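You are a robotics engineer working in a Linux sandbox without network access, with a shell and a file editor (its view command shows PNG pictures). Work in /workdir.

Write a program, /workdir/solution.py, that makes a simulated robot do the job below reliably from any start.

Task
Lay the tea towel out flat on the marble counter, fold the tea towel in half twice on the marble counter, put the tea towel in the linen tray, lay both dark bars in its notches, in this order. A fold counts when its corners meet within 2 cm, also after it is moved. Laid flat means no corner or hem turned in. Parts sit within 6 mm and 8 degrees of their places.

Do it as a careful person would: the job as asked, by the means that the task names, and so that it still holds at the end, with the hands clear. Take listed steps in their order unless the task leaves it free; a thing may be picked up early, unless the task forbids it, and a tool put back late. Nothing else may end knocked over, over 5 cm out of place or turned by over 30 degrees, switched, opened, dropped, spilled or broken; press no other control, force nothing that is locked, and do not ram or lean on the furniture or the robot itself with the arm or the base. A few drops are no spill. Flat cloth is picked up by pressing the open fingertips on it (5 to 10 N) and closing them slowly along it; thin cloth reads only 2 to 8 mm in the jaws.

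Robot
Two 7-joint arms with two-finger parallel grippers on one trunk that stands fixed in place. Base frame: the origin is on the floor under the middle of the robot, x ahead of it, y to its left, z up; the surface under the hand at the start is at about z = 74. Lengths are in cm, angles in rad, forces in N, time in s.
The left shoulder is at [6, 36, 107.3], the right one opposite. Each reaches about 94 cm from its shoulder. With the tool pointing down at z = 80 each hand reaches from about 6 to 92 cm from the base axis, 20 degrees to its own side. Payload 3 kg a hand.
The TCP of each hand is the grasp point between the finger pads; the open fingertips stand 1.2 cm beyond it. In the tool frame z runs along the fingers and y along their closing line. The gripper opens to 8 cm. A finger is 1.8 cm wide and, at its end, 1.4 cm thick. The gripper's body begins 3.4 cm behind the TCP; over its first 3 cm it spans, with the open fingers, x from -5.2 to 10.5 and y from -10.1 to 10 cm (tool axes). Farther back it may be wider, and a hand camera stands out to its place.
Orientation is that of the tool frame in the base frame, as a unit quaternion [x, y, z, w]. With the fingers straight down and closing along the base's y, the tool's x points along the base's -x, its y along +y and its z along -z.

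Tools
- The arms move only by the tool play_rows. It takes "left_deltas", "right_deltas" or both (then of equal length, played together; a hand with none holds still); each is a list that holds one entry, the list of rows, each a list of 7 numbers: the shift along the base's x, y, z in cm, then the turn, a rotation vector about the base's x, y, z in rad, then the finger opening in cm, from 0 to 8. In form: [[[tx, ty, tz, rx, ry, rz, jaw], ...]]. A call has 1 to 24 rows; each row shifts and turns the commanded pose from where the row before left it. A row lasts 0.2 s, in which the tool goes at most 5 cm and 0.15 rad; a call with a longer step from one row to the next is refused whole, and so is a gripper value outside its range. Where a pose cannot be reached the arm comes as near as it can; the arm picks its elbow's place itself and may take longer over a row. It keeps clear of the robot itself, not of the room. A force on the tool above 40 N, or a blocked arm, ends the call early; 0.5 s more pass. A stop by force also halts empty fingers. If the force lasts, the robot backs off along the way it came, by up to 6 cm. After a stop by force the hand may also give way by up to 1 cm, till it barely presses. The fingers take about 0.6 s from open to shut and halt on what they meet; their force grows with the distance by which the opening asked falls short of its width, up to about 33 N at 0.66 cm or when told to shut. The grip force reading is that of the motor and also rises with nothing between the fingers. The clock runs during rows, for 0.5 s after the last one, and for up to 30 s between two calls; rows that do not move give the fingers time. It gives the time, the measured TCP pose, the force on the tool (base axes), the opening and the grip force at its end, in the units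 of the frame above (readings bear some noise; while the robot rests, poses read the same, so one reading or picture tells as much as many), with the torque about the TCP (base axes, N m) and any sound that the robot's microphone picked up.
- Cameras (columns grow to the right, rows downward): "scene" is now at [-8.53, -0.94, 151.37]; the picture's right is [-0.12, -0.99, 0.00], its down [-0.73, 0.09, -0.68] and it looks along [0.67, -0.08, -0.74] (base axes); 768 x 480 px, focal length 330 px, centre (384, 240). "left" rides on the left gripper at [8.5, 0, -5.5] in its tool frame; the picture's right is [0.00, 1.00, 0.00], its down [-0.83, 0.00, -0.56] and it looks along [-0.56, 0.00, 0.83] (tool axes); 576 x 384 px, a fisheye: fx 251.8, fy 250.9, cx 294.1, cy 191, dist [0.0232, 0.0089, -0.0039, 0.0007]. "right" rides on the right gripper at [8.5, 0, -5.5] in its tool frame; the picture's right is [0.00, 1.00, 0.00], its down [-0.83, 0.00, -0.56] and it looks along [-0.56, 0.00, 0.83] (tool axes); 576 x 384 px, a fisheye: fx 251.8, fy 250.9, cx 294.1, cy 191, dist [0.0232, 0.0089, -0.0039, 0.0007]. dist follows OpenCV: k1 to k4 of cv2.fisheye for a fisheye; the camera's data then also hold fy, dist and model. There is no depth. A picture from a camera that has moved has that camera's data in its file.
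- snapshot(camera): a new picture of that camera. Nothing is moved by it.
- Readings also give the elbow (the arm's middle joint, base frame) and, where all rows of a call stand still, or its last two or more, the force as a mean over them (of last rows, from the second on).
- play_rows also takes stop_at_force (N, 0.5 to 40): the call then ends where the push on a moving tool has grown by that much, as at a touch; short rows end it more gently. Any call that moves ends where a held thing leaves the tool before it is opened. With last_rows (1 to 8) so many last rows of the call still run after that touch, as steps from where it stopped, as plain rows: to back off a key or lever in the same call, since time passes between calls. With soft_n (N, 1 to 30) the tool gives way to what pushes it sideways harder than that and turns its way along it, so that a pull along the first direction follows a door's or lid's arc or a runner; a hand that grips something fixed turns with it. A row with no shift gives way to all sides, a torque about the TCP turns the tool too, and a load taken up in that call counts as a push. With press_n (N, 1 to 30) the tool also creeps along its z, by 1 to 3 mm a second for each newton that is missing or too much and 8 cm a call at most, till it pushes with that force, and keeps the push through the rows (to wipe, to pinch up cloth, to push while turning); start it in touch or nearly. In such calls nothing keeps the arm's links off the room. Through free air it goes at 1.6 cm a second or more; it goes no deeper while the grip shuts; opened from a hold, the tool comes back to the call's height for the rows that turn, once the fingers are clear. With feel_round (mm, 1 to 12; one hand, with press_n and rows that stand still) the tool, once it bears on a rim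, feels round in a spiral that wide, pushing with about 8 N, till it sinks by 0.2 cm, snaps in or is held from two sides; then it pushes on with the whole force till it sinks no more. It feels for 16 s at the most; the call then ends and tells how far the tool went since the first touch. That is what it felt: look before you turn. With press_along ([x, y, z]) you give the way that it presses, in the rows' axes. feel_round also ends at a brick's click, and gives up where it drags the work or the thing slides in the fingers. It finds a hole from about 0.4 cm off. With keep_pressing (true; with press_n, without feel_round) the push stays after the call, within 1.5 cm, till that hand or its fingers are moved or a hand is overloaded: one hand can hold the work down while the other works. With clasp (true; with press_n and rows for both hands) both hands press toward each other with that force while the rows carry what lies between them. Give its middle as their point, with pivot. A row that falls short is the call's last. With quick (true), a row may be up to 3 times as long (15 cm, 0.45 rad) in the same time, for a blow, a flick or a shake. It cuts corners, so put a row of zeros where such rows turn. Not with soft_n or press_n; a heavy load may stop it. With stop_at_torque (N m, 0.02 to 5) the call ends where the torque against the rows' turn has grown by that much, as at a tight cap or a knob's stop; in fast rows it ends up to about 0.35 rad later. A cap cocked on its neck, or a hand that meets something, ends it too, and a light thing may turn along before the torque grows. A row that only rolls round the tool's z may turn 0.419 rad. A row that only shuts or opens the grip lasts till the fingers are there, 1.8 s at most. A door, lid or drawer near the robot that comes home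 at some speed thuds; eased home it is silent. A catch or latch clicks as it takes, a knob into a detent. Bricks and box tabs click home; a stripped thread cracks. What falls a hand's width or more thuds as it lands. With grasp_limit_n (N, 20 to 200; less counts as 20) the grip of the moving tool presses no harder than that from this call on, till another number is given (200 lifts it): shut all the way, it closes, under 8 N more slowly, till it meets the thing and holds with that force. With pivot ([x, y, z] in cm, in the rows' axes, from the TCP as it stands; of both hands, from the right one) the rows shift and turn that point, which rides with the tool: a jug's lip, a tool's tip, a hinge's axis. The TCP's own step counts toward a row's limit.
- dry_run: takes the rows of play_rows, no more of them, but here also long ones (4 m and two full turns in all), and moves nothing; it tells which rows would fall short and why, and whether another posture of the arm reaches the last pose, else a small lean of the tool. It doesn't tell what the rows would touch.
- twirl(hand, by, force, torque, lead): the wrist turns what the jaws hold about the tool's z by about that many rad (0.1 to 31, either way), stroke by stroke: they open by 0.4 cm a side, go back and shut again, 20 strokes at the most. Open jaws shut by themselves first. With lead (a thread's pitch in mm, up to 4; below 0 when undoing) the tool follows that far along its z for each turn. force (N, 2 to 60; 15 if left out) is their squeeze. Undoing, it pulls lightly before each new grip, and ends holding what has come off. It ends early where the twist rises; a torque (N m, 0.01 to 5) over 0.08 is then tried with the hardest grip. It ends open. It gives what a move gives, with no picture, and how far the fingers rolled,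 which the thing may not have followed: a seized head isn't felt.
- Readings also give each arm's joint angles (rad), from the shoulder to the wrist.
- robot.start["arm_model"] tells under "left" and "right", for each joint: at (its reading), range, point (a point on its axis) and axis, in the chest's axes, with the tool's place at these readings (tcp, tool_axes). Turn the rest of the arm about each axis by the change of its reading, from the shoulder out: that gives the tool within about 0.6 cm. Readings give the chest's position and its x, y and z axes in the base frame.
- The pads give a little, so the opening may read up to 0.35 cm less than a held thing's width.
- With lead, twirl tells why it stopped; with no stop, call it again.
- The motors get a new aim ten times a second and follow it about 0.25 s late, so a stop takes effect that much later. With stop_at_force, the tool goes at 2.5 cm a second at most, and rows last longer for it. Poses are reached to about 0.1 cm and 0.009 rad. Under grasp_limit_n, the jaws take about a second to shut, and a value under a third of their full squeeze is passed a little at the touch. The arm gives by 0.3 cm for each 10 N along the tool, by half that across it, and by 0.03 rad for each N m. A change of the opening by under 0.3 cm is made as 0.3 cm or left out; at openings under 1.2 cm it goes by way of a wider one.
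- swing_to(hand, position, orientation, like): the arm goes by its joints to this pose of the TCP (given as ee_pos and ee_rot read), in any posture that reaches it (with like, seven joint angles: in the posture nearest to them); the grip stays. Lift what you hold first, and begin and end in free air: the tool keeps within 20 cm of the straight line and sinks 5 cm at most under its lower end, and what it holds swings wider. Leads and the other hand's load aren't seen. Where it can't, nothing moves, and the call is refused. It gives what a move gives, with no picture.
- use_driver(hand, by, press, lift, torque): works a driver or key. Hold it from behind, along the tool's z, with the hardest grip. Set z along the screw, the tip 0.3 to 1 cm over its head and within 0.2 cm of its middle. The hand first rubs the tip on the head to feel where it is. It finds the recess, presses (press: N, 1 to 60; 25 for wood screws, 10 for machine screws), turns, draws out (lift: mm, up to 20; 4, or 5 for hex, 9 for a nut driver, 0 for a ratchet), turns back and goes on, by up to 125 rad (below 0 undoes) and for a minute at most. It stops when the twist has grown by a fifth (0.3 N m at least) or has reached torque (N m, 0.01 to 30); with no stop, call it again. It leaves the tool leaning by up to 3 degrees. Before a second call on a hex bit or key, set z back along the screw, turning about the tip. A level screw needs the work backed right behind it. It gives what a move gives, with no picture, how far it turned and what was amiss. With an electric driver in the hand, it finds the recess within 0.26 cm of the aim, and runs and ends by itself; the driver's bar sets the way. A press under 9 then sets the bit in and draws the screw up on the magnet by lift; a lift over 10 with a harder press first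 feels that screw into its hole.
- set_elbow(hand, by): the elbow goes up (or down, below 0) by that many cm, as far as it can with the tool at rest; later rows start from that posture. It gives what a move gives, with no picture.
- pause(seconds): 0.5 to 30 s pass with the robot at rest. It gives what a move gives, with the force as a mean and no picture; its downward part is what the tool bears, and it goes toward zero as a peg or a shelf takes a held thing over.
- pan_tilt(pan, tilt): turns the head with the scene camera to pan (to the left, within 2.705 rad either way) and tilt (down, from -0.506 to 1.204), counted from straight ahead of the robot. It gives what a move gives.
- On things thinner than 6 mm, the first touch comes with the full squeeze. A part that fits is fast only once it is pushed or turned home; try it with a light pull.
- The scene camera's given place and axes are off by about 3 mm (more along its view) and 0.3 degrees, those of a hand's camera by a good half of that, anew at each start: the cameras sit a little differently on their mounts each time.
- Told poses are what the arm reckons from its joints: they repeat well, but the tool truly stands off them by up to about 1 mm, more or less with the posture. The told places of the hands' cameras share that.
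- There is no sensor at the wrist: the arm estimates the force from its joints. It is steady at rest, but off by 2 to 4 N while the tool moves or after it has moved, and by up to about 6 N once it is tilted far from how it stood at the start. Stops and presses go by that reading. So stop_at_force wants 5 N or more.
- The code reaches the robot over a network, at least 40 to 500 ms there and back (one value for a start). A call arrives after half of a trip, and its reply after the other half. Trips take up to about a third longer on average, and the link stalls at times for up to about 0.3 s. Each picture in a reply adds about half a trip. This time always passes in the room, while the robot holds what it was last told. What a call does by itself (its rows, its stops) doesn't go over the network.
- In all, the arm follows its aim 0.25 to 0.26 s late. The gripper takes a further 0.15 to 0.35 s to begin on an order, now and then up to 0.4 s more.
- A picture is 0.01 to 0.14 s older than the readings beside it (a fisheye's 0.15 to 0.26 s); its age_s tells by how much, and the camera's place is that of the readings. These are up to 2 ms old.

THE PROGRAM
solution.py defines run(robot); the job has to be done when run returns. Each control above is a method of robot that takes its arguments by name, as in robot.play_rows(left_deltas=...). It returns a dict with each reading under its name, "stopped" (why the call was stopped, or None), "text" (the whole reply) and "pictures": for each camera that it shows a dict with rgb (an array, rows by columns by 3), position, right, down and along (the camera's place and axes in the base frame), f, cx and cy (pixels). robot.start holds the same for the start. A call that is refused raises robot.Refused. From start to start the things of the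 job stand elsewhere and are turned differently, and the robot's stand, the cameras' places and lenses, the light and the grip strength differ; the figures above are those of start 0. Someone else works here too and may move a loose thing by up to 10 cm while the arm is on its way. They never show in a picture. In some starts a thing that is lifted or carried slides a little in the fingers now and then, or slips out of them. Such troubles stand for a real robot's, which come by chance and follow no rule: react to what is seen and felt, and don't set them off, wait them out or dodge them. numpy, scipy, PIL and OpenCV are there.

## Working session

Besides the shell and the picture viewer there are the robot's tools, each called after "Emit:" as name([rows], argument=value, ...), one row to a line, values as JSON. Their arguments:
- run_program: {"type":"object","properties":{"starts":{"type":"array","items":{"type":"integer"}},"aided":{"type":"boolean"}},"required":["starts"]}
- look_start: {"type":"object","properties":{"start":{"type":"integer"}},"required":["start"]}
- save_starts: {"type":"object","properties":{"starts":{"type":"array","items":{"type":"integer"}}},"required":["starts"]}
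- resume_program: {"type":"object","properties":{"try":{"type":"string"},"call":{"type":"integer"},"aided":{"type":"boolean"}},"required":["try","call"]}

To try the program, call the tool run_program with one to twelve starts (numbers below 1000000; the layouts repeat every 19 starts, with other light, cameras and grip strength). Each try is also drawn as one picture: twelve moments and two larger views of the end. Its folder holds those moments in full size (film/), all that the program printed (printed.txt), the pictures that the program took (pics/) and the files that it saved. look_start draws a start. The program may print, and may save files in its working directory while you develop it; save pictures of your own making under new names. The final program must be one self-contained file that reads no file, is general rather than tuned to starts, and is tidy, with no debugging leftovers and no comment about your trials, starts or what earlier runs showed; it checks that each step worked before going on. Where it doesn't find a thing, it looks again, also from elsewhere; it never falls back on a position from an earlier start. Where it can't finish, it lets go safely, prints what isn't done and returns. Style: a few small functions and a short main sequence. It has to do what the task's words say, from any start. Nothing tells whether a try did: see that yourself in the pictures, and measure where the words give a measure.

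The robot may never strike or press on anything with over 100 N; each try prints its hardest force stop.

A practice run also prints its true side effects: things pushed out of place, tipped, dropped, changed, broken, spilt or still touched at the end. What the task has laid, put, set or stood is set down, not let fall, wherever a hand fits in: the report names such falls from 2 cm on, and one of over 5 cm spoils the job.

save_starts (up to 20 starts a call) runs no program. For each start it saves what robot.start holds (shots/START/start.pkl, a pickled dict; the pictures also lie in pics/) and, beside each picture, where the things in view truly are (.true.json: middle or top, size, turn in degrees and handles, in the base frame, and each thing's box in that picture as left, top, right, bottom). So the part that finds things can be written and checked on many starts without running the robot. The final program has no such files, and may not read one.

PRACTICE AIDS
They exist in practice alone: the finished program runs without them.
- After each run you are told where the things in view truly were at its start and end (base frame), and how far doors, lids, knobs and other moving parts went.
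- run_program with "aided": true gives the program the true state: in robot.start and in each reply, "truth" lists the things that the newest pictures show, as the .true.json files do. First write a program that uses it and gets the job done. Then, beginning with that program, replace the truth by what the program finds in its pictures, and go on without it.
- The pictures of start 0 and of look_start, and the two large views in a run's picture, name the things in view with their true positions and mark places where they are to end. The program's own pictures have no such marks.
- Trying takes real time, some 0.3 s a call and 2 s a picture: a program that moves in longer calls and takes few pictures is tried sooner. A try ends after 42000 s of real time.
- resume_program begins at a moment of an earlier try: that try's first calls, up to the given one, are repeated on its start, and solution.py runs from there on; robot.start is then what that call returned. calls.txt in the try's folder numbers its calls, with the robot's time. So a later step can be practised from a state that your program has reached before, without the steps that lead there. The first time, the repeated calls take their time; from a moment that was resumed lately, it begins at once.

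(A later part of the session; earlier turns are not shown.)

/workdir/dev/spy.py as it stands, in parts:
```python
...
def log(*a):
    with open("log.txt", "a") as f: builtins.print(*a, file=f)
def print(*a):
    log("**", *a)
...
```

```bash
cd /workdir; for d in runs/075_*; do mkdir -p keep/$(basename $d); cp -r $d/pics keep/$(basename $d)/; done; python dev/story.py 75 90; python dev/pq.py 75
```

```text
s266 [0] 19:Lc0(2,0.23) ~ 29tail:Rc2(4,0.3) △ 43:Rc1(0,0.46) LAY U1.69@54(0.97) SMOOTH U0.71@67(0.98) U0.67@75(0.99) F1 80:L0.23R0.25 F2 pack92=1.7 STOW pack99=1.7 tray116=1.5 BAR DRAG BAR shift0.05 shift-0.13 {The towel lies folded in the tray, under both bars.}
s267 [0] 19:Lc0(2,0.26) ~ 29tail:Rc2(4,0.29) △ 43:Rc1(1,0.49) LAY U0.72@54(0.98) U0.54@62(0.98) F1 67:L0.44R0.56 F2 pack79=1.9 STOW pack86=2.6 tray103=1.7 BAR DRAG !121: the force on the tool DRAG BAR !139: the held thing left t {stopped in row 3 (right hand): the held thing left the tool} BAR !150: the held thing left t {stopped in row 11 (right hand): the held thing left the tool} shift0.13 shift1.2 BAR {grip missed the bar} shift0.13 shift1.15 BAR shift0.15 shift0.18 {The towel lies folded in the tray, under both bars.}
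s268 [397] 19:Lc0(2,0.43) ~ 29tail:Rc2(2,0.19) △ 43:Rc1(1,0.24) LAY U0.76@54(0.98) U0.96@62(0.97) F1 67:L0.41R0.65 F2 pack79=1.6 STOW pack86=2.0 tray103=1.4 BAR {something is in the fingers' way} BAR BAR {something is in the fingers' way} BAR {something is in the fingers' way} BAR {something is in the fingers' way} BAR {something is in the fingers' way} BAR {something is in the fingers' way} BAR {something is in the fingers' way} BAR {something is in the fingers' way} DRAG DRAG BAR {something is in the fingers' way} BAR {something is in the fingers' way} BAR {grip missed the bar} BAR {something is in the fingers' way} !204: the force on the tool BAR {something is in the fingers' way} {bars are not both in their notches}
s269 [561] 19:Lc0(1,0.64) ~ 29tail:Rc2(4,0.12) △ DRAW 54:Lc3(2,0.12) ~ 65tail:Rc1(1,0.2) △ FLAP 89:Lc3(1,0.4) ~ 100tail:Rc1(1,0.44) △ 118:Lc0(1,0.68) ~ 128tail:Rc2(1,0.2) △ 148:Lc3(1,0.44) ~ 158tail:Rc1(1,0.36) △ 172:Rc2(2,0.2) LAY U2.01@183(0.98) SMOOTH U1.04@196(0.98) F1 201:L0.2R0.24 F2 {left hand did not get where it was sent} {towel is not folded and in the tray, and no bar is laid}
s270 [526] 19:Lc0(2,0.65) ~ 29tail:Rc2(3,0.5) △ 49:Lc3(2,0.36) ~ 59tail:Rc1(2,0.54) △ 73:Rc2(1,0.25) LAY U2.22@84(0.99) SMOOTH U1.96@97(0.99) DRAW 114:Lc3(1,0.29)Rc2(1,0.25) LAY U2.65@125(0.98) SMOOTH U2.53@138(1.0) DRAW 150:Lc3(1,0.43) ~ 160tail:Rc1(1,0.32) △ 174:Rc2(1,0.5) LAY U2.50@185(0.98) SMOOTH U4.13@198(0.98) DRAW 215:Lc3(1,0.43)Rc2(1,0.4) LAY {towel is not laid flat} {towel is not folded and in the tray, and no bar is laid}
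s271 [0] !18: the held thing left t 19:Lc0(2,0.25) ~ 29tail:Rc2(4,0.5) △ 43:Rc1(1,0.23) LAY U0.65@54(0.97) U0.60@62(0.98) F1 67:L0.5R0.53 F2 pack79=3.0 STOW pack86=3.1 tray103=3.5 BAR !111: the held thing left t {stopped in row 3 (right hand): the held thing left the tool} BAR BAR shift-0.03 shift0.03 {The towel lies folded in the tray, under both bars.}
s272 [0] 21:Lc0(1,0.22) ~ 31tail:Rc2(3,0.52) △ 45:Rc1(2,0.26) LAY U0.68@56(0.99) U0.59@64(0.98) F1 69:L0.51R0.67 F2 pack81=2.1 STOW pack88=2.3 tray105=2.0 BAR BAR shift-0.03 shift0.03 {The towel lies folded in the tray, under both bars.}
s273 [0] DRAW 24:Lc0(1,0.23) ~ 34tail:Rc2(3,0.46) △ 48:Rc1(1,0.49) LAY U0.89@59(0.98) U0.72@67(0.97) F1 72:L0.23R0.23 F2 pack84=1.2 STOW pack91=1.8 tray108=2.4 BAR !117: the held thing left t {stopped in row 6 (right hand): the held thing left the tool} DRAG BAR DRAG BAR shift-0.03 shift-0.2 {The towel lies folded in the tray, under both bars.}
s274 [486] 19:Lc0(2,0.25) ~ 29tail:Rc2(1,0.25) △ 49:Lc3(2,0.22) ~ 59tail:Rc1(3,0.31) △ 79:Lc0(1,0.22) ~ 89tail:Rc2(3,0.19) △ 109:Lc3(2,0.81) ~ 119tail:Rc1(2,0.25) △ 133:Rc2(2,0.53) LAY U2.32@144(0.95) SMOOTH U1.53@157(0.98) DRAW 174:Lc3(2,0.34)Rc2(2,0.78) LAY U1.46@185(0.98) F1 190:L0.22R0.5 F2 {left hand did not get where it was sent} {towel is not folded and in the tray, and no bar is laid}
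s275 [0] DRAW 24:Lc0(1,0.25) ~ 34tail:Rc2(4,0.0) 38tail:Rc2(2,0.68) △ 52:Rc1(2,0.25) LAY U0.48@63(0.95) U0.48@71(0.94) !75: the force on the tool U0.46@79(0.95) U0.45@87(0.95) F1 92:L0.4R0.29 F2 pack104=2.5 STOW pack111=2.6 tray128=2.5 BAR BAR shift-0.03 shift-0.05 {The towel lies folded in the tray, under both bars.}
s276 [0] 19:Lc0(2,0.23) ~ 29tail:Rc2(2,0.23) △ 43:Rc1(2,0.49) LAY U1.08@54(0.97) SMOOTH U1.38@67(0.99) DRAW 84:Lc0(2,0.26)Rc1(1,0.23) LAY U1.25@95(0.98) SMOOTH U1.19@108(0.99) U0.96@116(0.98) F1 121:L0.23R0.63 F2 pack133=1.5 STOW pack140=2.1 tray157=1.1 BAR BAR shift0.18 shift0.08 {The towel lies folded in the tray, under both bars.}
s277 [0] 19:Lc0(2,0.24) ~ 29tail:Rc2(4,0.38) △ 43:Rc1(2,0.3) LAY U0.61@54(0.98) U0.62@62(0.98) F1 67:L0.22R0.22 F2 pack79=2.0 STOW pack86=2.1 pack93=2.2 tray110=1.9 BAR BAR shift0.4 shift-0.08 {The towel lies folded in the tray, under both bars.}
s266
   sk0.33 far-near R(+0.1,-0.1,-0.2) L(-0.1,+0.1,-1.3) len45.1 0.23 0.23
     92 1.6/1.7 (+0.1,-0.0,+0.3) (-0.0,+0.1,+0.6) (+0.2,-1.5,+0.1) (-0.0,-0.6,+1.4) 0.032 [0.2,-0.2] [-0.5,-0.1]
     116 1.2/1.5 (-0.1,+0.0,+1.1) (+0.1,+0.0,+1.3) (-1.1,-0.3,+0.9) (-0.1,-0.3,+2.0) 0.048 [0.6,-0.0] [0.1,0.3]
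s267
   sk0.74 far-near R(-0.5,-1.0,-0.2) L(+0.0,-0.2,-0.3) len45.3 0.22 0.23
     79 1.0/1.9 (-0.1,-0.2,+0.1) (+0.1,+0.2,+0.3) (-0.4,-0.7,+1.1) (-0.5,+0.2,+1.9) 0.032 [0.0,-0.4] [-0.4,-0.2]
     103 0.9/1.7 (-0.1,+0.2,+0.9) (+0.1,-0.1,+1.1) (-0.4,+0.2,+1.7) (+0.5,+0.2,+2.4) 0.056 [0.2,-0.1] [-0.1,0.4]
s268
   sk0.58 far-near R(-0.5,-1.0,-1.3) L(+0.0,-0.1,-1.1) len44.9 0.22 0.24
     79 1.5/1.6 (-0.1,-0.1,+0.1) (+0.1,+0.1,+0.8) (-0.5,-1.2,+0.3) (-0.5,-0.5,+1.6) 0.034 [-0.1,-0.3] [-0.4,-0.3]
     103 1.0/1.4 (-0.1,+0.2,+0.9) (+0.1,-0.1,+1.5) (-0.9,+0.2,+1.4) (+0.0,-0.0,+2.3) 0.055 [0.4,-0.2] [-0.4,0.3]
s269
   sk0.25 far-near R(+1.1,+1.3,-0.3) L(-0.2,+0.7,-0.3) len44.6 0.2 0.24
s270
s271
   sk0.86 far-near R(-3.1,+0.6,-0.6) L(-0.1,+1.2,-1.2) len45.1 0.21 0.23
     79 3.0/3.0 (-1.5,+0.5,+0.1) (+1.4,-0.4,+0.1) (+0.5,-0.5,+0.1) (-0.2,-0.1,+1.4) 0.034 [1.2,-0.4] [-0.3,-0.2]
     103 3.5/3.5 (+0.4,+1.7,+0.9) (-0.4,-1.7,+0.9) (-0.4,-1.3,+1.1) (+0.0,-0.7,+2.0) 0.061 [0.7,-2.3] [-0.2,0.7]
s272
   sk0.41 far-near R(-0.3,-0.4,-0.3) L(-0.1,-0.2,-0.8) len45.5 0.22 0.21
     81 2.1/2.1 (-0.1,-0.2,+0.1) (+0.1,+0.2,+0.3) (+1.0,-1.8,+0.3) (+0.4,-0.8,+1.2) 0.032 [0.5,-0.2] [-0.3,-0.3]
     105 1.9/2.0 (-0.1,+0.2,+0.9) (+0.1,-0.1,+1.1) (-1.4,-1.2,+1.3) (-0.4,-0.9,+2.4) 0.052 [0.6,-0.9] [-0.1,0.5]
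s273
   sk0.50 far-near R(+0.3,-0.6,-0.6) L(-0.2,+0.3,-1.2) len45.0 0.23 0.23
     84 0.8/1.2 (+0.2,-0.1,+0.2) (-0.1,+0.1,+0.4) (-0.3,-0.7,+0.2) (-0.4,-0.1,+1.2) 0.034 [-0.1,-0.4] [-0.5,-0.3]
     108 1.5/2.4 (+0.1,+0.0,+1.0) (-0.1,+0.0,+1.3) (-0.3,+0.3,+1.2) (-0.7,+1.3,+2.9) 0.053 [0.1,-2.1] [0.6,-1.4]
s274
   sk0.97 far-near R(+0.8,+0.1,+0.3) L(-0.5,+1.3,-0.2) len44.8 0.22 0.22
s275
   sk0.98 far-near R(+0.0,-0.5,-0.4) L(+0.0,-0.3,-1.1) len45.3 0.22 0.25
     104 1.9/2.5 (+0.0,-0.2,+0.1) (+0.0,+0.2,+0.3) (+0.3,-0.6,+0.1) (-0.5,+1.1,+1.7) 0.034 [-0.1,1.1] [-0.8,-0.2]
     128 1.9/2.5 (-0.2,+0.0,+0.9) (+0.2,+0.0,+1.4) (-0.5,-0.6,+1.5) (+1.4,-0.2,+2.8) 0.056 [1.1,-0.1] [1.1,0.7]
s276
   sk0.32 far-near R(+0.1,-0.4,-0.2) L(+0.4,-0.2,-0.2) len45.3 0.23 0.23
     133 1.2/1.5 (+0.2,-0.0,+0.1) (-0.1,+0.1,+0.1) (-0.6,-0.9,+1.0) (-0.5,-0.0,+1.4) 0.037 [-0.1,-0.0] [-0.7,-0.3]
     157 0.8/1.1 (-0.1,-0.1,+0.9) (+0.1,+0.1,+1.0) (-0.4,+0.2,+1.5) (+0.4,+0.3,+1.8) 0.057 [0.2,-0.3] [-0.7,0.1]
s277
   sk0.41 far-near R(-0.3,-0.3,-0.2) L(+0.3,-0.1,-0.7) len45.5 0.2 0.22
     79 1.9/2.0 (-0.1,-0.1,+0.1) (+0.1,+0.0,+0.3) (+0.6,-1.1,+0.8) (-0.3,+0.6,+1.3) 0.034 [-0.1,1.3] [-0.5,-0.3]
     110 1.9/1.9 (-0.1,+0.1,+0.9) (+0.0,-0.1,+1.1) (-0.9,-0.9,+1.7) (+0.9,-0.3,+2.1) 0.059 [1.1,-0.3] [1.2,0.7]
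```

```bash
cd /workdir; cat dev/ll.sh; J=1 dev/ll.sh 75 269 202 214 420; J=1 dev/ll.sh 75 274 196 202 420;  J=1 dev/ll.sh 75 268 76 78 300
```

```text
#!/bin/bash
# ll.sh run start from to [width]: log lines of these calls, shortened
awk -v a=$3 -v b=$4 '/^[0-9]/{n=$1} n>=a&&n<=b' /workdir/runs/$(printf %03d $1)_start$2/log.txt | sed -E "s/ J[lr]\[[^]]*\]/${J:+&}/g; s/^([0-9]+ \[[0-9]+\] )([a-z_]+>)*([a-z_]+>[a-z_]+>[a-z_]+)/\1\3/; s/stopped in row//" | cut -c1-${5:-170}
202 [534] fold_once>move L[36.2,28.4,93.5] F[0,0,0] o0.2 R[36.0,-11.3,93.6] F[1,0,0] o0.2 Jl[1.4,-1.1,-1.2,2.8,-1.0,1.3,-0.6] Jr[0.1,-0.3,0.6,2.7,0.3,0.7,-1.1]
      T [[36.0,31.1,76.0],[35.2,-12.8,77.2],[33.9,-14.0,76.3],[35.1,30.5,76.5]] 0.11 93.7
203 [536] fold_once>rest
      T [[37.4,31.2,76.1],[37.2,-12.9,77.2],[36.2,-14.1,76.2],[36.6,30.6,76.5]] 0.09 93.8
204 [540] fold_once>move L[60.7,28.1,77.6] F[0,0,-1] o0.2 R[60.7,-11.2,77.6] F[0,1,0] o0.24 Jl[2.3,-1.2,-2.0,1.7,-1.0,1.4,-0.9] Jr[0.0,0.9,0.4,1.6,-0.2,1.1,-1.1]
      T [[44.5,31.4,74.1],[45.7,-12.9,74.7],[44.6,-14.2,75.0],[44.7,30.7,74.4]] 0.49 77.8
205 [542] release>grip>shift R[60.7,-11.2,77.6] F[0,1,0] o6.04 Jr[0.0,0.9,0.4,1.6,-0.2,1.1,-1.1]
      T [[44.5,31.4,74.1],[45.6,-12.9,74.7],[44.5,-14.1,75.0],[44.7,30.7,74.5]] 0.5 77.8
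206 [544] release>rise>move R[60.8,-11.3,88.0] F[-1,1,0] o6.04 Jr[0.0,0.5,0.4,2.0,-0.3,0.7,-1.0]
207 [547] fold_again>move R[50.2,-35.4,104.0] F[0,1,2] o6.04 Jr[-0.2,-0.3,0.2,2.5,0.1,1.0,-0.0]
208 [552] fold_again>move L[47.9,-2.5,82.7] F[0,-1,1] o0.2 Jl[2.9,-1.1,-2.0,1.9,-1.1,1.2,2.1] SHORT left hand out of reach, approached as far as the arm can: row 21 (row 21: joint 1, 7 at its end (1 is at the shoulder); short by 0.8 cm and 0.052 rad)
      T [[36.3,3.2,72.1],[45.6,-12.8,74.7],[44.4,-14.1,75.0],[37.4,2.5,72.6]] 0.34 82.8
209 [553] fold_again>move L[48.0,-2.5,82.7] F[1,-1,-1] o0.2 Jl[2.9,-1.1,-2.0,1.9,-1.1,1.2,2.1] SHORT left hand out of reach, approached as far as the arm can: row 1 (row 1: joint 1, 7 at its end (1 is at the shoulder); short by 2.2 cm and 0.122 rad)
      T [[36.3,3.2,72.0],[45.6,-12.8,74.7],[44.4,-14.1,75.0],[37.4,2.5,72.6]] 0.34 82.8
** Starting over with the towel: the left hand did not get where it was sent
210 [555] release>grip>shift L[48.0,-2.5,82.7] F[1,-2,1] o4.0 R[50.3,-35.4,104.0] F[-1,2,1] o4.04 Jl[2.9,-1.1,-2.0,1.9,-1.0,1.2,2.1] Jr[-0.2,-0.3,0.2,2.5,0.1,1.0,-0.0]
      T [[36.3,3.2,72.2],[45.6,-12.8,74.7],[44.4,-14.1,75.0],[37.3,2.8,72.5]] 0.35 76.0
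211 [556] release>rise>move L[48.1,-2.5,88.0] F[-2,-1,-1] o4.0 R[50.3,-35.4,104.0] F[-1,2,1] o4.04 Jl[2.8,-0.8,-2.0,2.1,-0.9,0.9,2.0] Jr[-0.2,-0.3,0.2,2.5,0.1,1.0,-0.0]
212 [559] put_down>move L[50.2,34.5,103.9] F[-2,0,-1] o4.0 R[50.3,-35.5,104.0] F[0,2,0] o4.04 Jl[1.4,-1.0,-1.2,2.4,-0.9,1.4,0.7] Jr[-0.2,-0.3,0.2,2.5,0.1,1.0,-0.0]
** Not done: the towel is not folded and in the tray, and no bar is laid
213 [560] release>grip>shift L[50.2,34.5,103.9] F[-2,1,-2] o4.0 R[50.3,-35.5,104.0] F[0,2,0] o4.04 Jl[1.4,-1.0,-1.2,2.4,-0.9,1.4,0.7] Jr[-0.2,-0.3,0.2,2.5,0.1,1.0,-0.0]
214 [561] release>rise>move L[50.2,34.5,103.9] F[-2,-1,-2] o4.0 R[50.3,-35.5,104.0] F[0,2,0] o4.04 Jl[1.4,-1.0,-1.2,2.4,-0.9,1.4,0.7] Jr[-0.2,-0.3,0.2,2.5,0.1,1.0,-0.0]
196 [475] fold_again>move R[50.4,-31.7,104.1] F[-2,2,-1] o5.98 Jr[-0.5,-0.3,0.5,2.4,0.2,1.0,-0.0]
197 [481] fold_again>move L[48.6,-0.2,82.4] F[0,-1,0] o0.22 Jl[2.9,-1.0,-2.0,1.9,-1.0,1.2,2.1] SHORT left hand out of reach, approached as far as the arm can: row 22 (row 22: joint 1, 7 at its end (1 is at the shoulder); short by 1.7 cm and 0.105 rad)
      T [[36.3,5.0,72.3],[45.2,-10.0,75.1],[44.5,-10.0,74.9],[37.7,5.0,72.4]] 0.34 82.5
198 [482] fold_again>move L[48.7,-0.2,82.4] F[-1,-1,0] o0.22 Jl[2.9,-1.0,-2.0,1.9,-0.9,1.2,2.1] SHORT left hand out of reach, approached as far as the arm can: row 1 (row 1: joint 1, 7 at its end (1 is at the shoulder); short by 2.3 cm and 0.122 rad)
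** Starting over with the towel: the left hand did not get where it was sent
199 [483] release>grip>shift L[48.7,-0.2,82.4] F[-1,-1,0] o4.0 R[50.5,-31.6,104.0] F[-1,3,-3] o3.97 Jl[2.9,-1.0,-2.0,1.9,-0.9,1.2,2.1] Jr[-0.5,-0.3,0.5,2.4,0.2,1.0,-0.0]
      T [[36.3,5.2,72.1],[45.2,-10.0,75.1],[44.5,-10.0,74.9],[37.7,5.1,72.3]] 0.35 76.0
200 [484] release>rise>move L[48.7,-0.1,82.5] F[0,0,0] o4.0 R[50.5,-31.6,104.0] F[-2,3,-3] o3.97 Jl[2.9,-0.8,-2.1,2.1,-0.9,0.9,2.1] Jr[-0.5,-0.3,0.5,2.4,0.2,1.0,-0.1] SHORT left hand out of reach, approached as far as the arm can: row 2 (row 2: joint 1, 7 at its end (1 is at the shoulder); short by 0.2 cm and 0.052 rad)
** Not done: the towel is not folded and in the tray, and no bar is laid
201 [485] release>grip>shift L[48.7,-0.1,82.5] F[0,0,0] o4.0 R[50.5,-31.6,104.0] F[-1,4,-2] o3.97 Jl[2.9,-0.8,-2.1,2.1,-0.9,0.9,2.1] Jr[-0.5,-0.3,0.5,2.4,0.2,1.0,-0.1]
202 [486] release>rise>move L[48.7,-0.1,88.0] F[0,0,0] o4.0 R[50.5,-31.6,104.0] F[-1,3,-2] o3.97 Jl[2.8,-0.7,-2.0,2.1,-0.8,0.9,2.0] Jr[-0.5,-0.3,0.5,2.4,0.2,1.0,-0.0]
76 [170] release>grip>shift L[60.6,-7.2,77.8] F[-3,2,-2] o6.02 Jl[0.7,1.1,-0.2,1.0,0.4,1.4,2.0]
      T [[44.2,-10.1,74.3],[44.9,-8.8,74.8],[44.6,-9.0,74.1],[44.3,-9.4,75.6]] 0.26 76.1
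77 [171] release>rise>move L[60.6,-7.2,87.9] F[-3,-1,-2] o6.02 Jl[1.0,0.7,-0.4,1.6,0.4,0.9,2.0]
78 [174] see_pack>view>move L[52.6,2.3,98.8] F[-2,-1,-1] o1.51 Jl[0.9,0.2,-0.3,2.1,0.1,0.9,0.6]
```

```bash
cd /workdir; dev/ll.sh 75 268 103 150 200
```

```text
103 [0] view>see_cloth>look right
   in_order [[57.1,-33.5],[55.7,-51.3],[78.9,-53.3],[79.9,-35.6]] sides [17.8,23.3,17.7,22.9]
   fit_pack std 0.055 flaw 0.14
   pack [0.4,-0.2] [-0.4,0.3]
104 [222] lay_bars>see_tray>move R[51.6,-38.7,106.0] F[-2,-2,1] o7.99
105 [0] lay_bars>see_tray>look right
   find_boxes (28.0, 22.8) 74.0 [68.28,-42.12,-0.36]
   find_boxes (24.4, 1.6) 77.3 [45.22,-31.45,84.05] [49.5,-38.55,88.86] [64.27,-50.57,-5.02]
106 [225] move_bar>take_bar>move R[64.3,-50.6,81.5] F[-1,-1,1] o3.08
107 [227] move_bar>take_bar>feel R[64.2,-50.6,79.8] F[0,0,2] o3.08 STOP  7 (right hand): the force on the tool changed by as muc
** Laying a bar again: something is in the fingers' way
108 [228] release>grip>shift R[64.2,-50.5,79.8] F[1,-1,1] o3.08
      T [[56.8,-33.8,75.4],[57.8,-34.1,75.5],[57.6,-33.8,74.9],[57.7,-34.0,76.3]] 0.26 77.5
109 [229] release>rise>move R[64.2,-50.6,87.8] F[-1,0,1] o3.08
110 [231] lay_bars>see_tray>move R[51.5,-38.8,106.1] F[0,-1,0] o7.99
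111 [0] lay_bars>see_tray>look right
   find_boxes (28.0, 22.8) 74.0 [68.08,-42.15,-0.41]
   find_boxes (24.4, 1.6) 77.3 [45.1,-31.48,84.15] [49.4,-36.19,87.99]
   find_boxes (24.4, 1.6) 74.0 [45.17,-32.1,84.14] [50.0,-37.32,88.4] [67.19,-51.8,-5.06]
112 [234] move_bar>take_bar>move R[49.2,-32.4,88.0] F[-1,0,1] o3.05
113 [0] move_bar>take_bar>look right
   fit_box [45.42,-32.18,84.03]
114 [237] move_bar>take_bar>move R[45.4,-32.2,79.5] F[-1,0,1] o3.05
115 [239] move_bar>take_bar>feel R[45.5,-32.3,75.4] F[-1,-1,2] o3.05
116 [240] take_bar>grip>shift R[45.5,-32.3,75.4] F[-1,-1,1] o1.54
      B [45.5,-32.1,74.8,-95.0,0.0] [50.4,-37.3,74.8,-91.0,0.0]
117 [241] move_bar>take_bar>move R[45.3,-32.2,81.5] F[0,0,0] o1.54
      B [45.4,-32.0,80.9,-95.0,0.0] [50.4,-37.3,74.8,-91.0,0.0]
118 [245] move_bar>seat_bar>move R[74.1,-42.2,81.2] F[0,-1,0] o1.54
      B [74.2,-42.1,80.7,-90.0,0.0] [50.4,-37.3,74.8,-91.0,0.0]
119 [246] move_bar>seat_bar>feel R[74.2,-42.1,79.6] F[0,0,0] o1.54 STOP  6 (right hand): the force on the tool changed by as muc
      T [[56.8,-33.8,75.4],[57.7,-34.1,75.5],[57.5,-33.8,74.9],[57.6,-34.0,76.3]] 0.26 77.5
      B [74.2,-42.0,79.1,-90.0,0.0] [50.4,-37.3,74.8,-91.0,0.0]
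      Y [68.4,-42.0,76.3,-90.0]
120 [249] move_bar>seat_bar>press R[74.1,-42.2,78.7] F[-2,0,4] o1.54
      T [[56.6,-33.8,75.4],[57.6,-34.1,75.5],[57.3,-33.8,74.9],[57.4,-34.0,76.3]] 0.26 77.5
      B [74.2,-42.1,78.2,-90.0,1.0] [50.4,-37.3,74.8,-91.0,0.0]
      Y [68.2,-42.0,76.3,-90.0]
121 [250] release>grip>shift R[74.1,-42.2,78.7] F[-2,0,2] o3.13
      B [74.2,-42.1,78.0,-90.0,0.0] [50.4,-37.3,74.8,-91.0,0.0]
122 [252] release>rise>move R[74.0,-42.2,87.9] F[-1,1,2] o3.13
123 [254] lay_bars>see_tray>move R[51.5,-38.7,106.0] F[0,-1,0] o7.99
124 [0] lay_bars>see_tray>look right
   find_boxes (28.0, 22.8) 74.0 [67.89,-42.1,-0.47]
   find_boxes (24.4, 1.6) 77.3 [49.49,-36.23,88.09] [63.53,-50.46,-4.95]
125 [257] move_bar>take_bar>move R[63.6,-50.6,81.6] F[-1,-1,1] o3.16
126 [259] move_bar>take_bar>feel R[63.6,-50.5,79.7] F[0,-1,2] o3.16 STOP  7 (right hand): the force on the tool changed by as muc
      T [[56.6,-33.8,75.3],[57.6,-34.1,75.5],[57.3,-33.8,74.9],[57.4,-34.0,76.3]] 0.26 77.5
** Laying a bar again: something is in the fingers' way
127 [260] release>grip>shift R[63.6,-50.5,79.7] F[0,-1,1] o3.16
128 [261] release>rise>move R[63.6,-50.5,87.9] F[0,-1,1] o3.16
      T [[56.6,-33.8,75.4],[57.6,-34.1,75.5],[57.3,-33.8,74.9],[57.4,-34.0,76.3]] 0.26 77.5
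129 [264] lay_bars>see_tray>move R[51.5,-38.8,106.0] F[0,0,1] o7.99
130 [0] lay_bars>see_tray>look right
   find_boxes (28.0, 22.8) 74.0 [68.02,-42.11,-0.57]
   find_boxes (24.4, 1.6) 77.3 [49.52,-38.64,88.83] [63.9,-50.52,-5.46]
131 [267] move_bar>take_bar>move R[63.9,-50.5,81.4] F[-1,1,1] o3.16
132 [269] move_bar>take_bar>feel R[63.9,-50.6,79.7] F[-1,0,1] o3.16 STOP  6 (right hand): the force on the tool changed by as muc
      T [[56.6,-33.8,75.3],[57.6,-34.1,75.5],[57.3,-33.8,74.9],[57.4,-34.0,76.3]] 0.26 77.5
** Laying a bar again: something is in the fingers' way
133 [270] release>grip>shift R[63.9,-50.6,79.8] F[-1,0,1] o3.13
      T [[56.6,-33.7,75.3],[57.6,-34.1,75.5],[57.3,-33.8,74.9],[57.4,-34.0,76.3]] 0.26 77.4
134 [271] release>rise>move R[63.8,-50.5,87.9] F[0,0,1] o3.16
      T [[56.6,-33.7,75.3],[57.6,-34.0,75.5],[57.3,-33.8,74.9],[57.4,-34.0,76.3]] 0.26 77.4
135 [273] lay_bars>see_tray>move R[51.5,-38.8,106.1] F[-1,-1,1] o7.99
136 [0] lay_bars>see_tray>look right
   find_boxes (28.0, 22.8) 74.0 [67.78,-42.15,-0.52]
   find_boxes (24.4, 1.6) 77.3 [49.42,-36.21,88.02] [73.46,-42.33,89.5] [63.37,-50.49,-5.1]
137 [275] move_bar>take_bar>move R[63.4,-50.5,81.5] F[-2,-1,1] o3.16
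138 [277] move_bar>take_bar>feel R[63.3,-50.5,79.8] F[0,0,2] o3.16 STOP  5 (right hand): the force on the tool changed by as muc
      T [[56.6,-33.7,75.3],[57.6,-34.0,75.5],[57.3,-33.8,74.9],[57.4,-33.9,76.3]] 0.26 77.3
** Laying a bar again: something is in the fingers' way
139 [278] release>grip>shift R[63.3,-50.5,79.8] F[0,0,2] o3.16
      T [[56.6,-33.7,75.3],[57.6,-34.0,75.5],[57.3,-33.8,74.9],[57.4,-33.9,76.3]] 0.26 77.2
140 [279] release>rise>move R[63.4,-50.5,88.0] F[0,-1,1] o3.16
141 [282] lay_bars>see_tray>move R[51.6,-30.8,106.0] F[-1,-1,0] o7.99
142 [0] lay_bars>see_tray>look right
   find_boxes (28.0, 22.8) 74.0 [67.96,-42.01,-0.67]
   find_boxes (24.4, 1.6) 77.3 [49.47,-37.92,88.83] [73.69,-42.29,89.43] [63.59,-49.77,-6.02]
143 [285] move_bar>take_bar>move R[63.5,-49.7,81.5] F[0,0,1] o3.13
144 [287] move_bar>take_bar>feel R[63.5,-49.8,79.8] F[-3,0,4] o3.13 STOP  6 (right hand): the force on the tool changed by as muc
** Laying a bar again: something is in the fingers' way
145 [288] release>grip>shift R[63.5,-49.8,79.8] F[-2,-1,1] o3.13
146 [289] release>rise>move R[63.5,-49.8,88.0] F[-2,0,0] o3.13
147 [291] lay_bars>see_tray>move R[51.5,-46.8,105.9] F[0,0,0] o7.97
148 [0] lay_bars>see_tray>look right
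   find_boxes (28.0, 22.8) 74.0 [67.85,-42.16,-0.8]
   find_boxes (24.4, 1.6) 77.3 [49.48,-37.06,87.99] [63.21,-51.15,-4.17]
149 [293] move_bar>take_bar>move R[63.2,-51.1,81.5] F[-1,0,0] o3.1
150 [295] move_bar>take_bar>feel R[63.2,-51.2,79.8] F[-3,1,7] o3.1 STOP  6 (right hand): the force on the tool changed by as muc
** Laying a bar again: something is in the fingers' way
```

```bash
cd /workdir; cat dev/rawv.py | head -20; python dev/rawv.py 2 1 75.268.105 75.268.111; for s in 266 269 274 276; do echo $s; grep -E "overview>(view>)?move|fold_again>move L" runs/075_start$s/log.txt | grep -oE "^[0-9]+|J[lr]\[[^]]*\]" | tr '\n' ' ' | sed 's/ \([0-9]\+\) J/\n\1 J/g'; echo; done
```

```text
import sys;sys.path.insert(0,'/workdir/dev')
from tools import *
# rawv.py cols scale spec... : raw pictures
k=float(sys.argv[2]); ims=[]
for spec in sys.argv[3:]:
    c=load(picpath(spec)); im=c['rgb'][...,::-1].copy(); T=true_corners(spec)
    if T is not None:
        for i,p in enumerate(proj(c,T)): cv2.circle(im,tuple(int(v) for v in p),2,[(255,0,0),(0,160,0),(0,0,0),(255,0,255)][i],-1)
    if 'dist' not in c and T is not None:
        u,v=proj(c,T.mean(0)+(8,8,0)).astype(int); im=cv2.resize(im[max(v-96,0):v+96,max(u-144,0):u+144],None,fx=2,fy=2,interpolation=cv2.INTER_CUBIC)
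    im=cv2.resize(im,None,fx=k,fy=k,interpolation=cv2.INTER_AREA); cv2.putText(im,spec,(4,14),0,.5,(0,200,0),2); ims.append(im)
cv2.imwrite('/workdir/v/a.png',grid(ims,int(sys.argv[1])))
266
10 Jr[-0.0,-0.1,0.0,2.3,-0.0,1.0,0.0]
11 Jl[0.3,0.1,0.2,2.0,-0.0,1.1,0.5]
52 Jr[-0.2,-0.1,0.2,2.3,0.0,1.0,-0.0]
53 Jl[0.3,0.1,0.2,2.0,-0.0,1.1,0.5]
65 Jr[-0.2,-0.1,0.2,2.3,0.0,1.0,-0.0]
66 Jl[0.3,0.1,0.1,2.0,-0.0,1.1,0.5]
73 Jr[-0.2,-0.1,0.2,2.3,0.0,1.0,-0.0]
74 Jl[0.3,0.1,0.1,2.0,-0.0,1.1,0.5]
87 Jl[0.8,1.0,-0.1,1.2,0.2,1.3,1.7]
88 Jl[0.7,1.2,-0.1,0.9,0.4,1.1,2.0] 
269
10 Jr[0.0,-0.3,0.0,2.5,0.0,1.0,0.0]
11 Jl[0.4,-0.1,0.1,2.1,0.0,1.1,0.5]
40 Jr[0.1,-0.3,-0.1,2.5,-0.0,1.0,0.0]
41 Jl[0.6,-0.1,-0.1,2.1,-0.0,1.1,0.5]
76 Jr[0.1,-0.3,-0.1,2.5,-0.0,1.0,0.0]
77 Jl[0.9,-0.1,-0.4,2.1,-0.0,1.1,0.5]
82 Jr[0.1,-0.3,-0.1,2.5,-0.0,1.0,0.0]
83 Jl[1.0,-0.1,-0.5,2.1,-0.0,1.1,0.5]
109 Jr[-0.1,-0.3,0.1,2.5,0.0,1.0,-0.0]
110 Jl[1.0,-0.1,-0.5,2.1,-0.0,1.1,0.5]
139 Jr[0.0,-0.3,-0.0,2.5,0.0,1.0,0.0]
140 Jl[2.1,0.5,-1.7,2.1,0.5,1.2,0.1]
181 Jr[-0.2,-0.3,0.2,2.5,0.1,1.0,-0.0]
182 Jl[1.8,-0.2,-1.3,2.1,-0.2,1.1,0.7]
194 Jr[-0.2,-0.3,0.2,2.5,0.1,1.0,-0.1]
195 Jl[2.1,-0.6,-1.4,2.1,-0.6,1.2,0.9]
208 Jl[2.9,-1.1,-2.0,1.9,-1.1,1.2,2.1]
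209 Jl[2.9,-1.1,-2.0,1.9,-1.1,1.2,2.1] 
274
10 Jr[0.1,-0.3,0.0,2.4,0.0,1.0,0.1]
11 Jl[0.3,-0.1,0.1,2.2,0.0,1.1,0.4]
40 Jr[0.1,-0.3,-0.0,2.4,-0.0,1.0,0.1]
41 Jl[0.7,-0.1,-0.2,2.2,-0.0,1.1,0.5]
70 Jr[0.2,-0.3,-0.1,2.4,-0.0,1.0,0.1]
71 Jl[1.3,-0.2,-0.8,2.2,-0.1,1.1,0.5]
100 Jr[0.2,-0.3,-0.1,2.4,-0.0,1.0,0.1]
101 Jl[1.6,-0.2,-1.1,2.2,-0.2,1.1,0.6]
142 Jr[-0.1,-0.3,0.2,2.4,0.1,1.0,0.1]
143 Jl[1.7,-0.3,-1.2,2.2,-0.3,1.1,0.6]
155 Jr[-0.1,-0.3,0.2,2.4,0.1,1.0,0.1]
156 Jl[1.9,-0.5,-1.3,2.2,-0.6,1.2,0.9]
183 Jr[-0.5,-0.3,0.6,2.4,0.2,1.0,-0.1]
184 Jl[1.8,-0.4,-1.3,2.2,-0.4,1.1,0.8]
197 Jl[2.9,-1.0,-2.0,1.9,-1.0,1.2,2.1]
198 Jl[2.9,-1.0,-2.0,1.9,-0.9,1.2,2.1] 
276
10 Jr[0.1,-0.1,0.1,2.3,0.0,1.0,0.2]
11 Jl[0.2,-0.0,0.1,2.1,0.0,1.1,0.3]
52 Jr[-0.1,-0.1,0.3,2.3,0.0,1.0,0.2]
53 Jl[0.3,-0.0,0.0,2.1,-0.0,1.1,0.3]
65 Jr[-0.1,-0.1,0.3,2.3,0.0,1.0,0.2]
66 Jl[0.3,-0.0,-0.0,2.1,-0.0,1.1,0.3]
93 Jr[-0.3,-0.1,0.5,2.3,0.1,1.0,0.1]
94 Jl[0.2,-0.0,0.1,2.1,0.0,1.1,0.3]
106 Jr[-0.4,-0.1,0.6,2.3,0.1,1.0,0.1]
107 Jl[0.2,-0.0,0.1,2.1,0.0,1.1,0.3]
114 Jr[-0.3,-0.1,0.5,2.3,0.1,1.0,0.2]
115 Jl[0.2,-0.0,0.1,2.1,0.0,1.1,0.3]
128 Jl[0.7,0.8,-0.2,1.6,0.2,1.1,1.6]
129 Jl[0.6,1.2,-0.2,1.0,0.4,1.4,1.9] 
```

View /workdir/v/a.png

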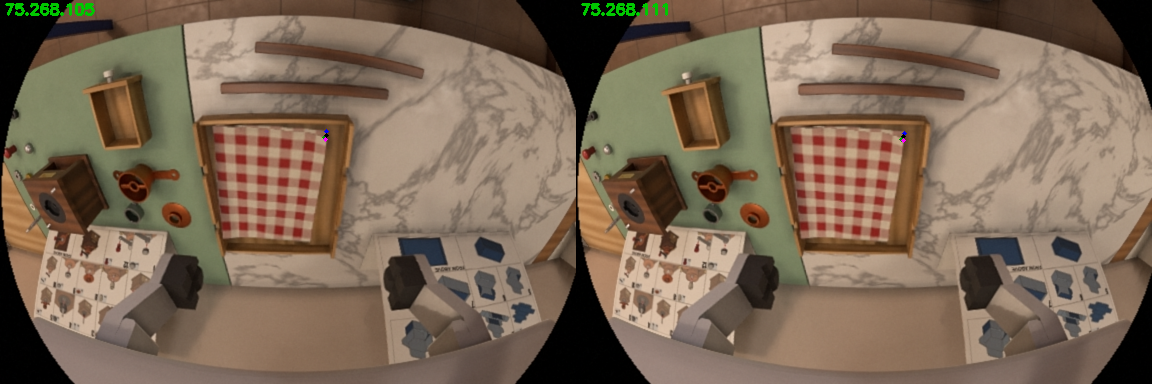

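```bash
cd /workdir; dev/ll.sh 75 271 62 79 200; cat dev/tv.py | head -30
```

```text
62 [0] view>see_cloth>look left
   in_order [[46.5,29.6],[46.0,-15.7],[80.3,-15.1],[81.4,30.2]] sides [45.2,34.2,45.4,34.9]
   fit_sheet U 0.60 skew 0.86 std 0.052 flaw 0.16 tips [-0.2,-0.1,-0.1,0.0] sides [45.7,34.9,45.3,35.6] quad [[46.3,30.0],[46.0,-15.7],[81.0,-15.1],[81.9,30.2]]
63 [139] fold_once>move L[64.4,27.6,92.0] F[0,0,0] o4.81 R[63.1,-12.8,92.0] F[0,-1,0] o4.81
64 [141] pinch>touch_down>move L[64.2,27.8,80.5] F[1,0,-1] o4.81 R[62.9,-12.8,80.6] F[0,-1,-2] o4.81
65 [143] pinch>touch_down>feel L[64.3,27.7,76.2] F[0,1,-1] o4.81 R[63.0,-12.8,76.2] F[1,-1,-1] o4.81
66 [146] fold_once>pinch>press L[64.5,27.7,75.4] F[-2,1,11] o1.34 R[63.2,-12.6,75.4] F[-1,-2,10] o1.36
      T [[49.2,30.3,75.0],[48.2,-14.6,74.5],[79.9,-15.2,74.3],[80.4,30.3,74.6]] 0.92 75.7
67 [152] pinch>grip>shift L[64.5,27.7,75.4] F[1,0,10] o0.5 R[63.2,-12.6,75.4] F[-2,-2,10] o0.53
      T [[49.4,30.3,74.9],[48.6,-14.6,74.4],[80.0,-15.1,74.3],[80.3,30.3,74.6]] 0.91 75.8
68 [156] fold_once>move L[40.7,28.5,93.5] F[0,0,-1] o0.21 R[40.8,-12.1,93.4] F[0,-1,0] o0.23
      T [[39.7,30.3,76.0],[40.8,-14.3,77.8],[41.7,-13.9,74.5],[41.2,31.4,76.4]] 0.1 93.7
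69 [158] fold_once>rest
      T [[41.3,30.3,75.9],[41.2,-14.3,77.8],[42.4,-13.9,74.5],[42.8,31.4,76.5]] 0.11 93.7
70 [161] fold_once>move L[65.4,28.5,77.6] F[0,0,-2] o0.21 R[65.4,-11.9,77.6] F[0,0,-2] o0.23
      T [[49.5,30.4,75.3],[50.8,-14.4,74.7],[47.7,-13.8,74.1],[49.4,31.6,74.1]] 0.5 78.0
71 [163] release>grip>shift R[65.4,-11.9,77.6] F[1,-1,-3] o6.03
      T [[49.5,30.4,75.3],[50.7,-14.4,74.4],[47.7,-13.8,74.1],[49.4,31.6,74.1]] 0.51 77.7
72 [165] release>rise>move R[65.4,-11.9,88.0] F[1,-1,-2] o6.03
73 [168] fold_again>move R[55.0,-35.8,104.1] F[0,-1,-1] o6.03
74 [173] fold_again>move L[57.2,-8.5,80.4] F[0,1,0] o0.21
      T [[43.0,-6.1,73.2],[50.7,-14.3,74.4],[47.7,-13.7,74.1],[42.4,-5.1,74.4]] 0.32 80.8
75 [174] fold_again>move L[65.1,-12.2,77.8] F[-1,1,-2] o0.21
      T [[50.0,-15.1,74.1],[50.9,-15.0,74.1],[48.0,-14.1,74.1],[49.4,-14.8,75.4]] 0.26 78.4
76 [176] release>grip>shift L[65.1,-12.2,77.9] F[0,0,-2] o6.03
      T [[50.0,-15.1,74.1],[50.9,-15.0,74.1],[48.0,-14.1,74.1],[49.3,-14.7,75.4]] 0.26 77.1
77 [177] release>rise>move L[65.1,-12.2,87.9] F[0,0,-2] o6.03
78 [180] see_pack>view>move L[56.9,-2.8,98.7] F[1,0,-1] o1.55
79 [0] view>see_cloth>look left
   in_order [[47.7,-14.8],[66.2,-14.8],[66.2,7.6],[48.4,7.7]] sides [18.5,22.4,17.8,22.4]
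   fit_pack std 0.034 flaw 0.08
   pack [1.2,-0.4] [-0.3,-0.2]
import sys;sys.path.insert(0,'/workdir/dev')
from tools import *
# tv.py cols scale spec...  : plan views of the towel's place
ims=[]
for spec in sys.argv[3:]:
    s=int(spec.split('.')[1]); F,cy=layout(s); c=load(picpath(spec)); lane=np.clip(cy+16.5,8,21)
    im=top(c,F-7,F+43,lane-32,lane+32,float(sys.argv[2])); im=np.clip(im.astype('f')*200/np.percentile(im,80),0,255).astype('u1')
    cv2.putText(im,spec,(4,14),0,.5,(0,200,0),2); ims.append(im)
cv2.imwrite('/workdir/v/a.png',grid(ims,int(sys.argv[1])))
```

```bash
cd /workdir; python dev/tv.py 4 1.1 75.270.84 75.270.97 75.270.125 75.270.138 75.270.185 75.270.198 75.274.144 75.274.185 75.269.183 75.269.196 75.276.54 75.276.67; grep fit_sheet runs/075_start270/log.txt | cut -c1-150
```

```text
   fit_sheet U 2.22 skew 1.15 std 0.061 flaw 0.53 tips [0.7,-0.2,0.8,-0.5] sides [46.1,32.8,46.5,34.6] quad [[44.0,35.7],[42.2,-10.4],[75.0,-11.4],[78
   fit_sheet U 1.96 skew 0.90 std 0.057 flaw 0.40 tips [0.4,-0.2,0.6,-0.6] sides [45.9,33.0,46.6,35.3] quad [[43.0,36.4],[41.3,-9.4],[74.3,-10.9],[78.
   fit_sheet U 2.65 skew 0.20 std 0.062 flaw 0.69 tips [0.4,0.0,-0.7,-0.6] sides [45.7,36.4,45.6,35.5] quad [[41.8,35.4],[41.7,-10.2],[78.1,-9.8],[77.
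   fit_sheet U 2.53 skew 1.17 std 0.057 flaw 0.39 tips [0.4,-0.0,0.8,-0.5] sides [45.4,32.5,47.0,35.3] quad [[42.3,35.7],[41.8,-9.7],[74.3,-10.7],[77.
   fit_sheet U 2.50 skew 1.38 std 0.064 flaw 0.65 tips [0.6,-0.1,1.6,-0.6] sides [45.8,34.5,44.6,34.6] quad [[42.5,36.2],[41.6,-9.5],[76.1,-8.3],[77.1
   fit_sheet U 4.13 skew 1.33 std 0.060 flaw 0.39 tips [0.4,0.0,1.1,-0.6] sides [45.4,30.9,47.4,35.1] quad [[42.4,35.8],[41.5,-9.6],[72.3,-11.3],[77.5
```

View /workdir/v/a.png

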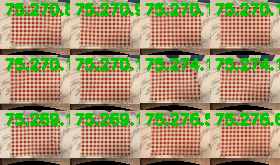

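```bash
cd /workdir; python dev/tv.py 4 6 75.270.84 75.270.97 75.270.125 75.270.138 75.270.185 75.270.198 75.274.144 75.274.185 75.269.183 75.269.196 75.276.54 75.276.67
```

```text
(no output)
```

View /workdir/v/a.png

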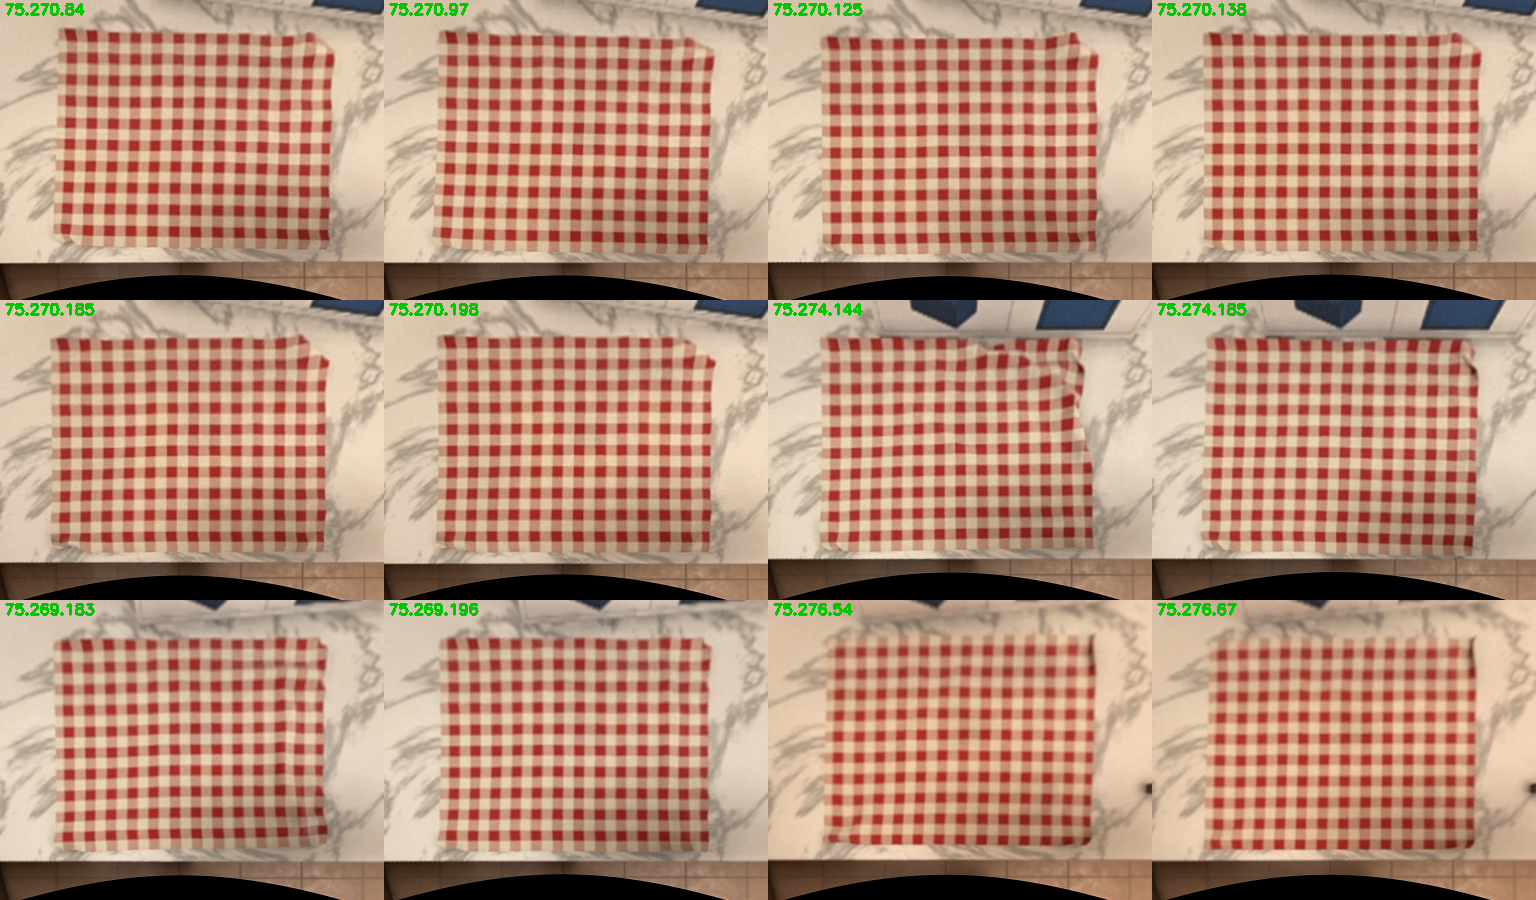

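```bash
cd /workdir; cat > dev/f1q.py <<'EOF'
import sys,re,glob,numpy as np
rows=[]
for run in sys.argv[1:]:
  for d in sorted(glob.glob(f'runs/{int(run):03d}_start*')):
    T=None; who=last=''
    try: L=open(d+'/log.txt').read().split('\n')
    except: continue
    for l in L:
        if l[:1].isdigit():
            last,who=who,l.split()[2]
            if 'fold_once' in who and 'fold_once' not in last: S=T; st={}
            if 'fold_once>pinch>press' in last: st['press']=T
            if 'fold_once>pinch>grip' in last: st['grip']=T
            if 'fold_once>rest' in last: st['hang']=T
            if 'fold_once>pinch>grip' in who: st['o']=re.findall(r' o([\d.]+)',l); st['xy']=re.findall(r'[LR]\[([^]]*)\]',l)
            if 'fold_again' in who and 'fold_again' not in last and 'hang' in st and len(st['o'])==2:
                A,B=S[:,0].argsort()[:2],S[:,0].argsort()[2:]
                nl,nr=A[np.argsort(-S[A,1])]; fl,fr=B[np.argsort(-S[B,1])]
                for k,(n,f) in enumerate(((nl,fl),(nr,fr))):
                    x=float(st['xy'][k].split(',')[0]); G=st['grip']
                    rows.append((d[5:].replace('_start','.')+'LR'[k],float(st['o'][k]),x-(S[n,0]+S[f,0])/2,G[n,0]-S[n,0],S[f,0]-G[f,0],st['hang'][f,2]-st['hang'][n,2],T[f,0]-T[n,0],T[f,1]-T[n,1]))
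        if l.startswith('      T'): T=np.array(eval(l.split()[1]))
a=np.array([r[1:] for r in rows]); print(len(a),'o,pinch off,near in,far in,hang dz,dx,dy'); print(a.mean(0).round(2),a.std(0).round(2))
for lo,hi in ((0,.3),(.3,.45),(.45,1)):
    m=(a[:,0]>lo)&(a[:,0]<=hi); print(lo,m.sum(),a[m].mean(0).round(2),a[m].std(0).round(2))
for r in sorted(rows,key=lambda r:-abs(r[6]))[:14]: print(r[0],np.round(r[1:],1))
EOF
python dev/f1q.py 60 61 62 63 64 65 66 67 68 75
```

```text
148 o,pinch off,near in,far in,hang dz,dx,dy
[ 0.36 -0.03  2.08  1.82 -0.17 -0.   -0.17] [0.14 0.39 0.27 0.16 0.6  0.57 0.44]
0 77 [ 0.23  0.03  2.09  1.84 -0.18  0.02 -0.17] [0.03 0.46 0.32 0.17 0.68 0.65 0.46]
0.3 25 [ 0.4  -0.05  2.08  1.8  -0.05  0.06 -0.18] [0.04 0.27 0.2  0.15 0.32 0.29 0.4 ]
0.45 46 [ 0.54 -0.13  2.07  1.79 -0.21 -0.07 -0.17] [0.06 0.3  0.19 0.15 0.55 0.53 0.42]
075.271R [ 0.5 -0.7  2.1  1.3 -3.3 -3.1  0.6]
063.199L [ 0.2 -1.8  1.8  1.8 -3.5 -3.  -0.5]
063.199R [ 0.2 -1.9  1.8  2.3 -2.6 -2.9 -0.5]
068.260L [ 0.2 -0.7  2.6  2.  -2.5 -2.3 -0.7]
067.253R [0.3 1.2 2.2 1.6 1.3 1.4 0.5]
068.257L [ 0.2  0.8  2.2  1.6  1.   1.3 -1.3]
075.269R [0.2 0.4 1.9 2.1 1.  1.1 1.3]
075.274R [0.5 0.6 2.2 1.7 0.9 0.8 0.1]
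065.220R [ 0.6 -0.7  1.9  1.9 -0.7 -0.7 -0.9]
065.221L [ 0.4  0.   2.3  1.9 -0.1  0.6 -0.3]
064.207L [ 0.2  0.5  2.3  1.7 -0.1  0.5  0.2]
075.267R [ 0.6 -0.4  1.9  1.9 -0.7 -0.5 -1. ]
075.268R [ 0.6 -0.6  1.8  1.8 -0.3 -0.5 -1. ]
075.274L [ 0.2  0.   2.2  1.5 -0.9 -0.5  1.3]
```

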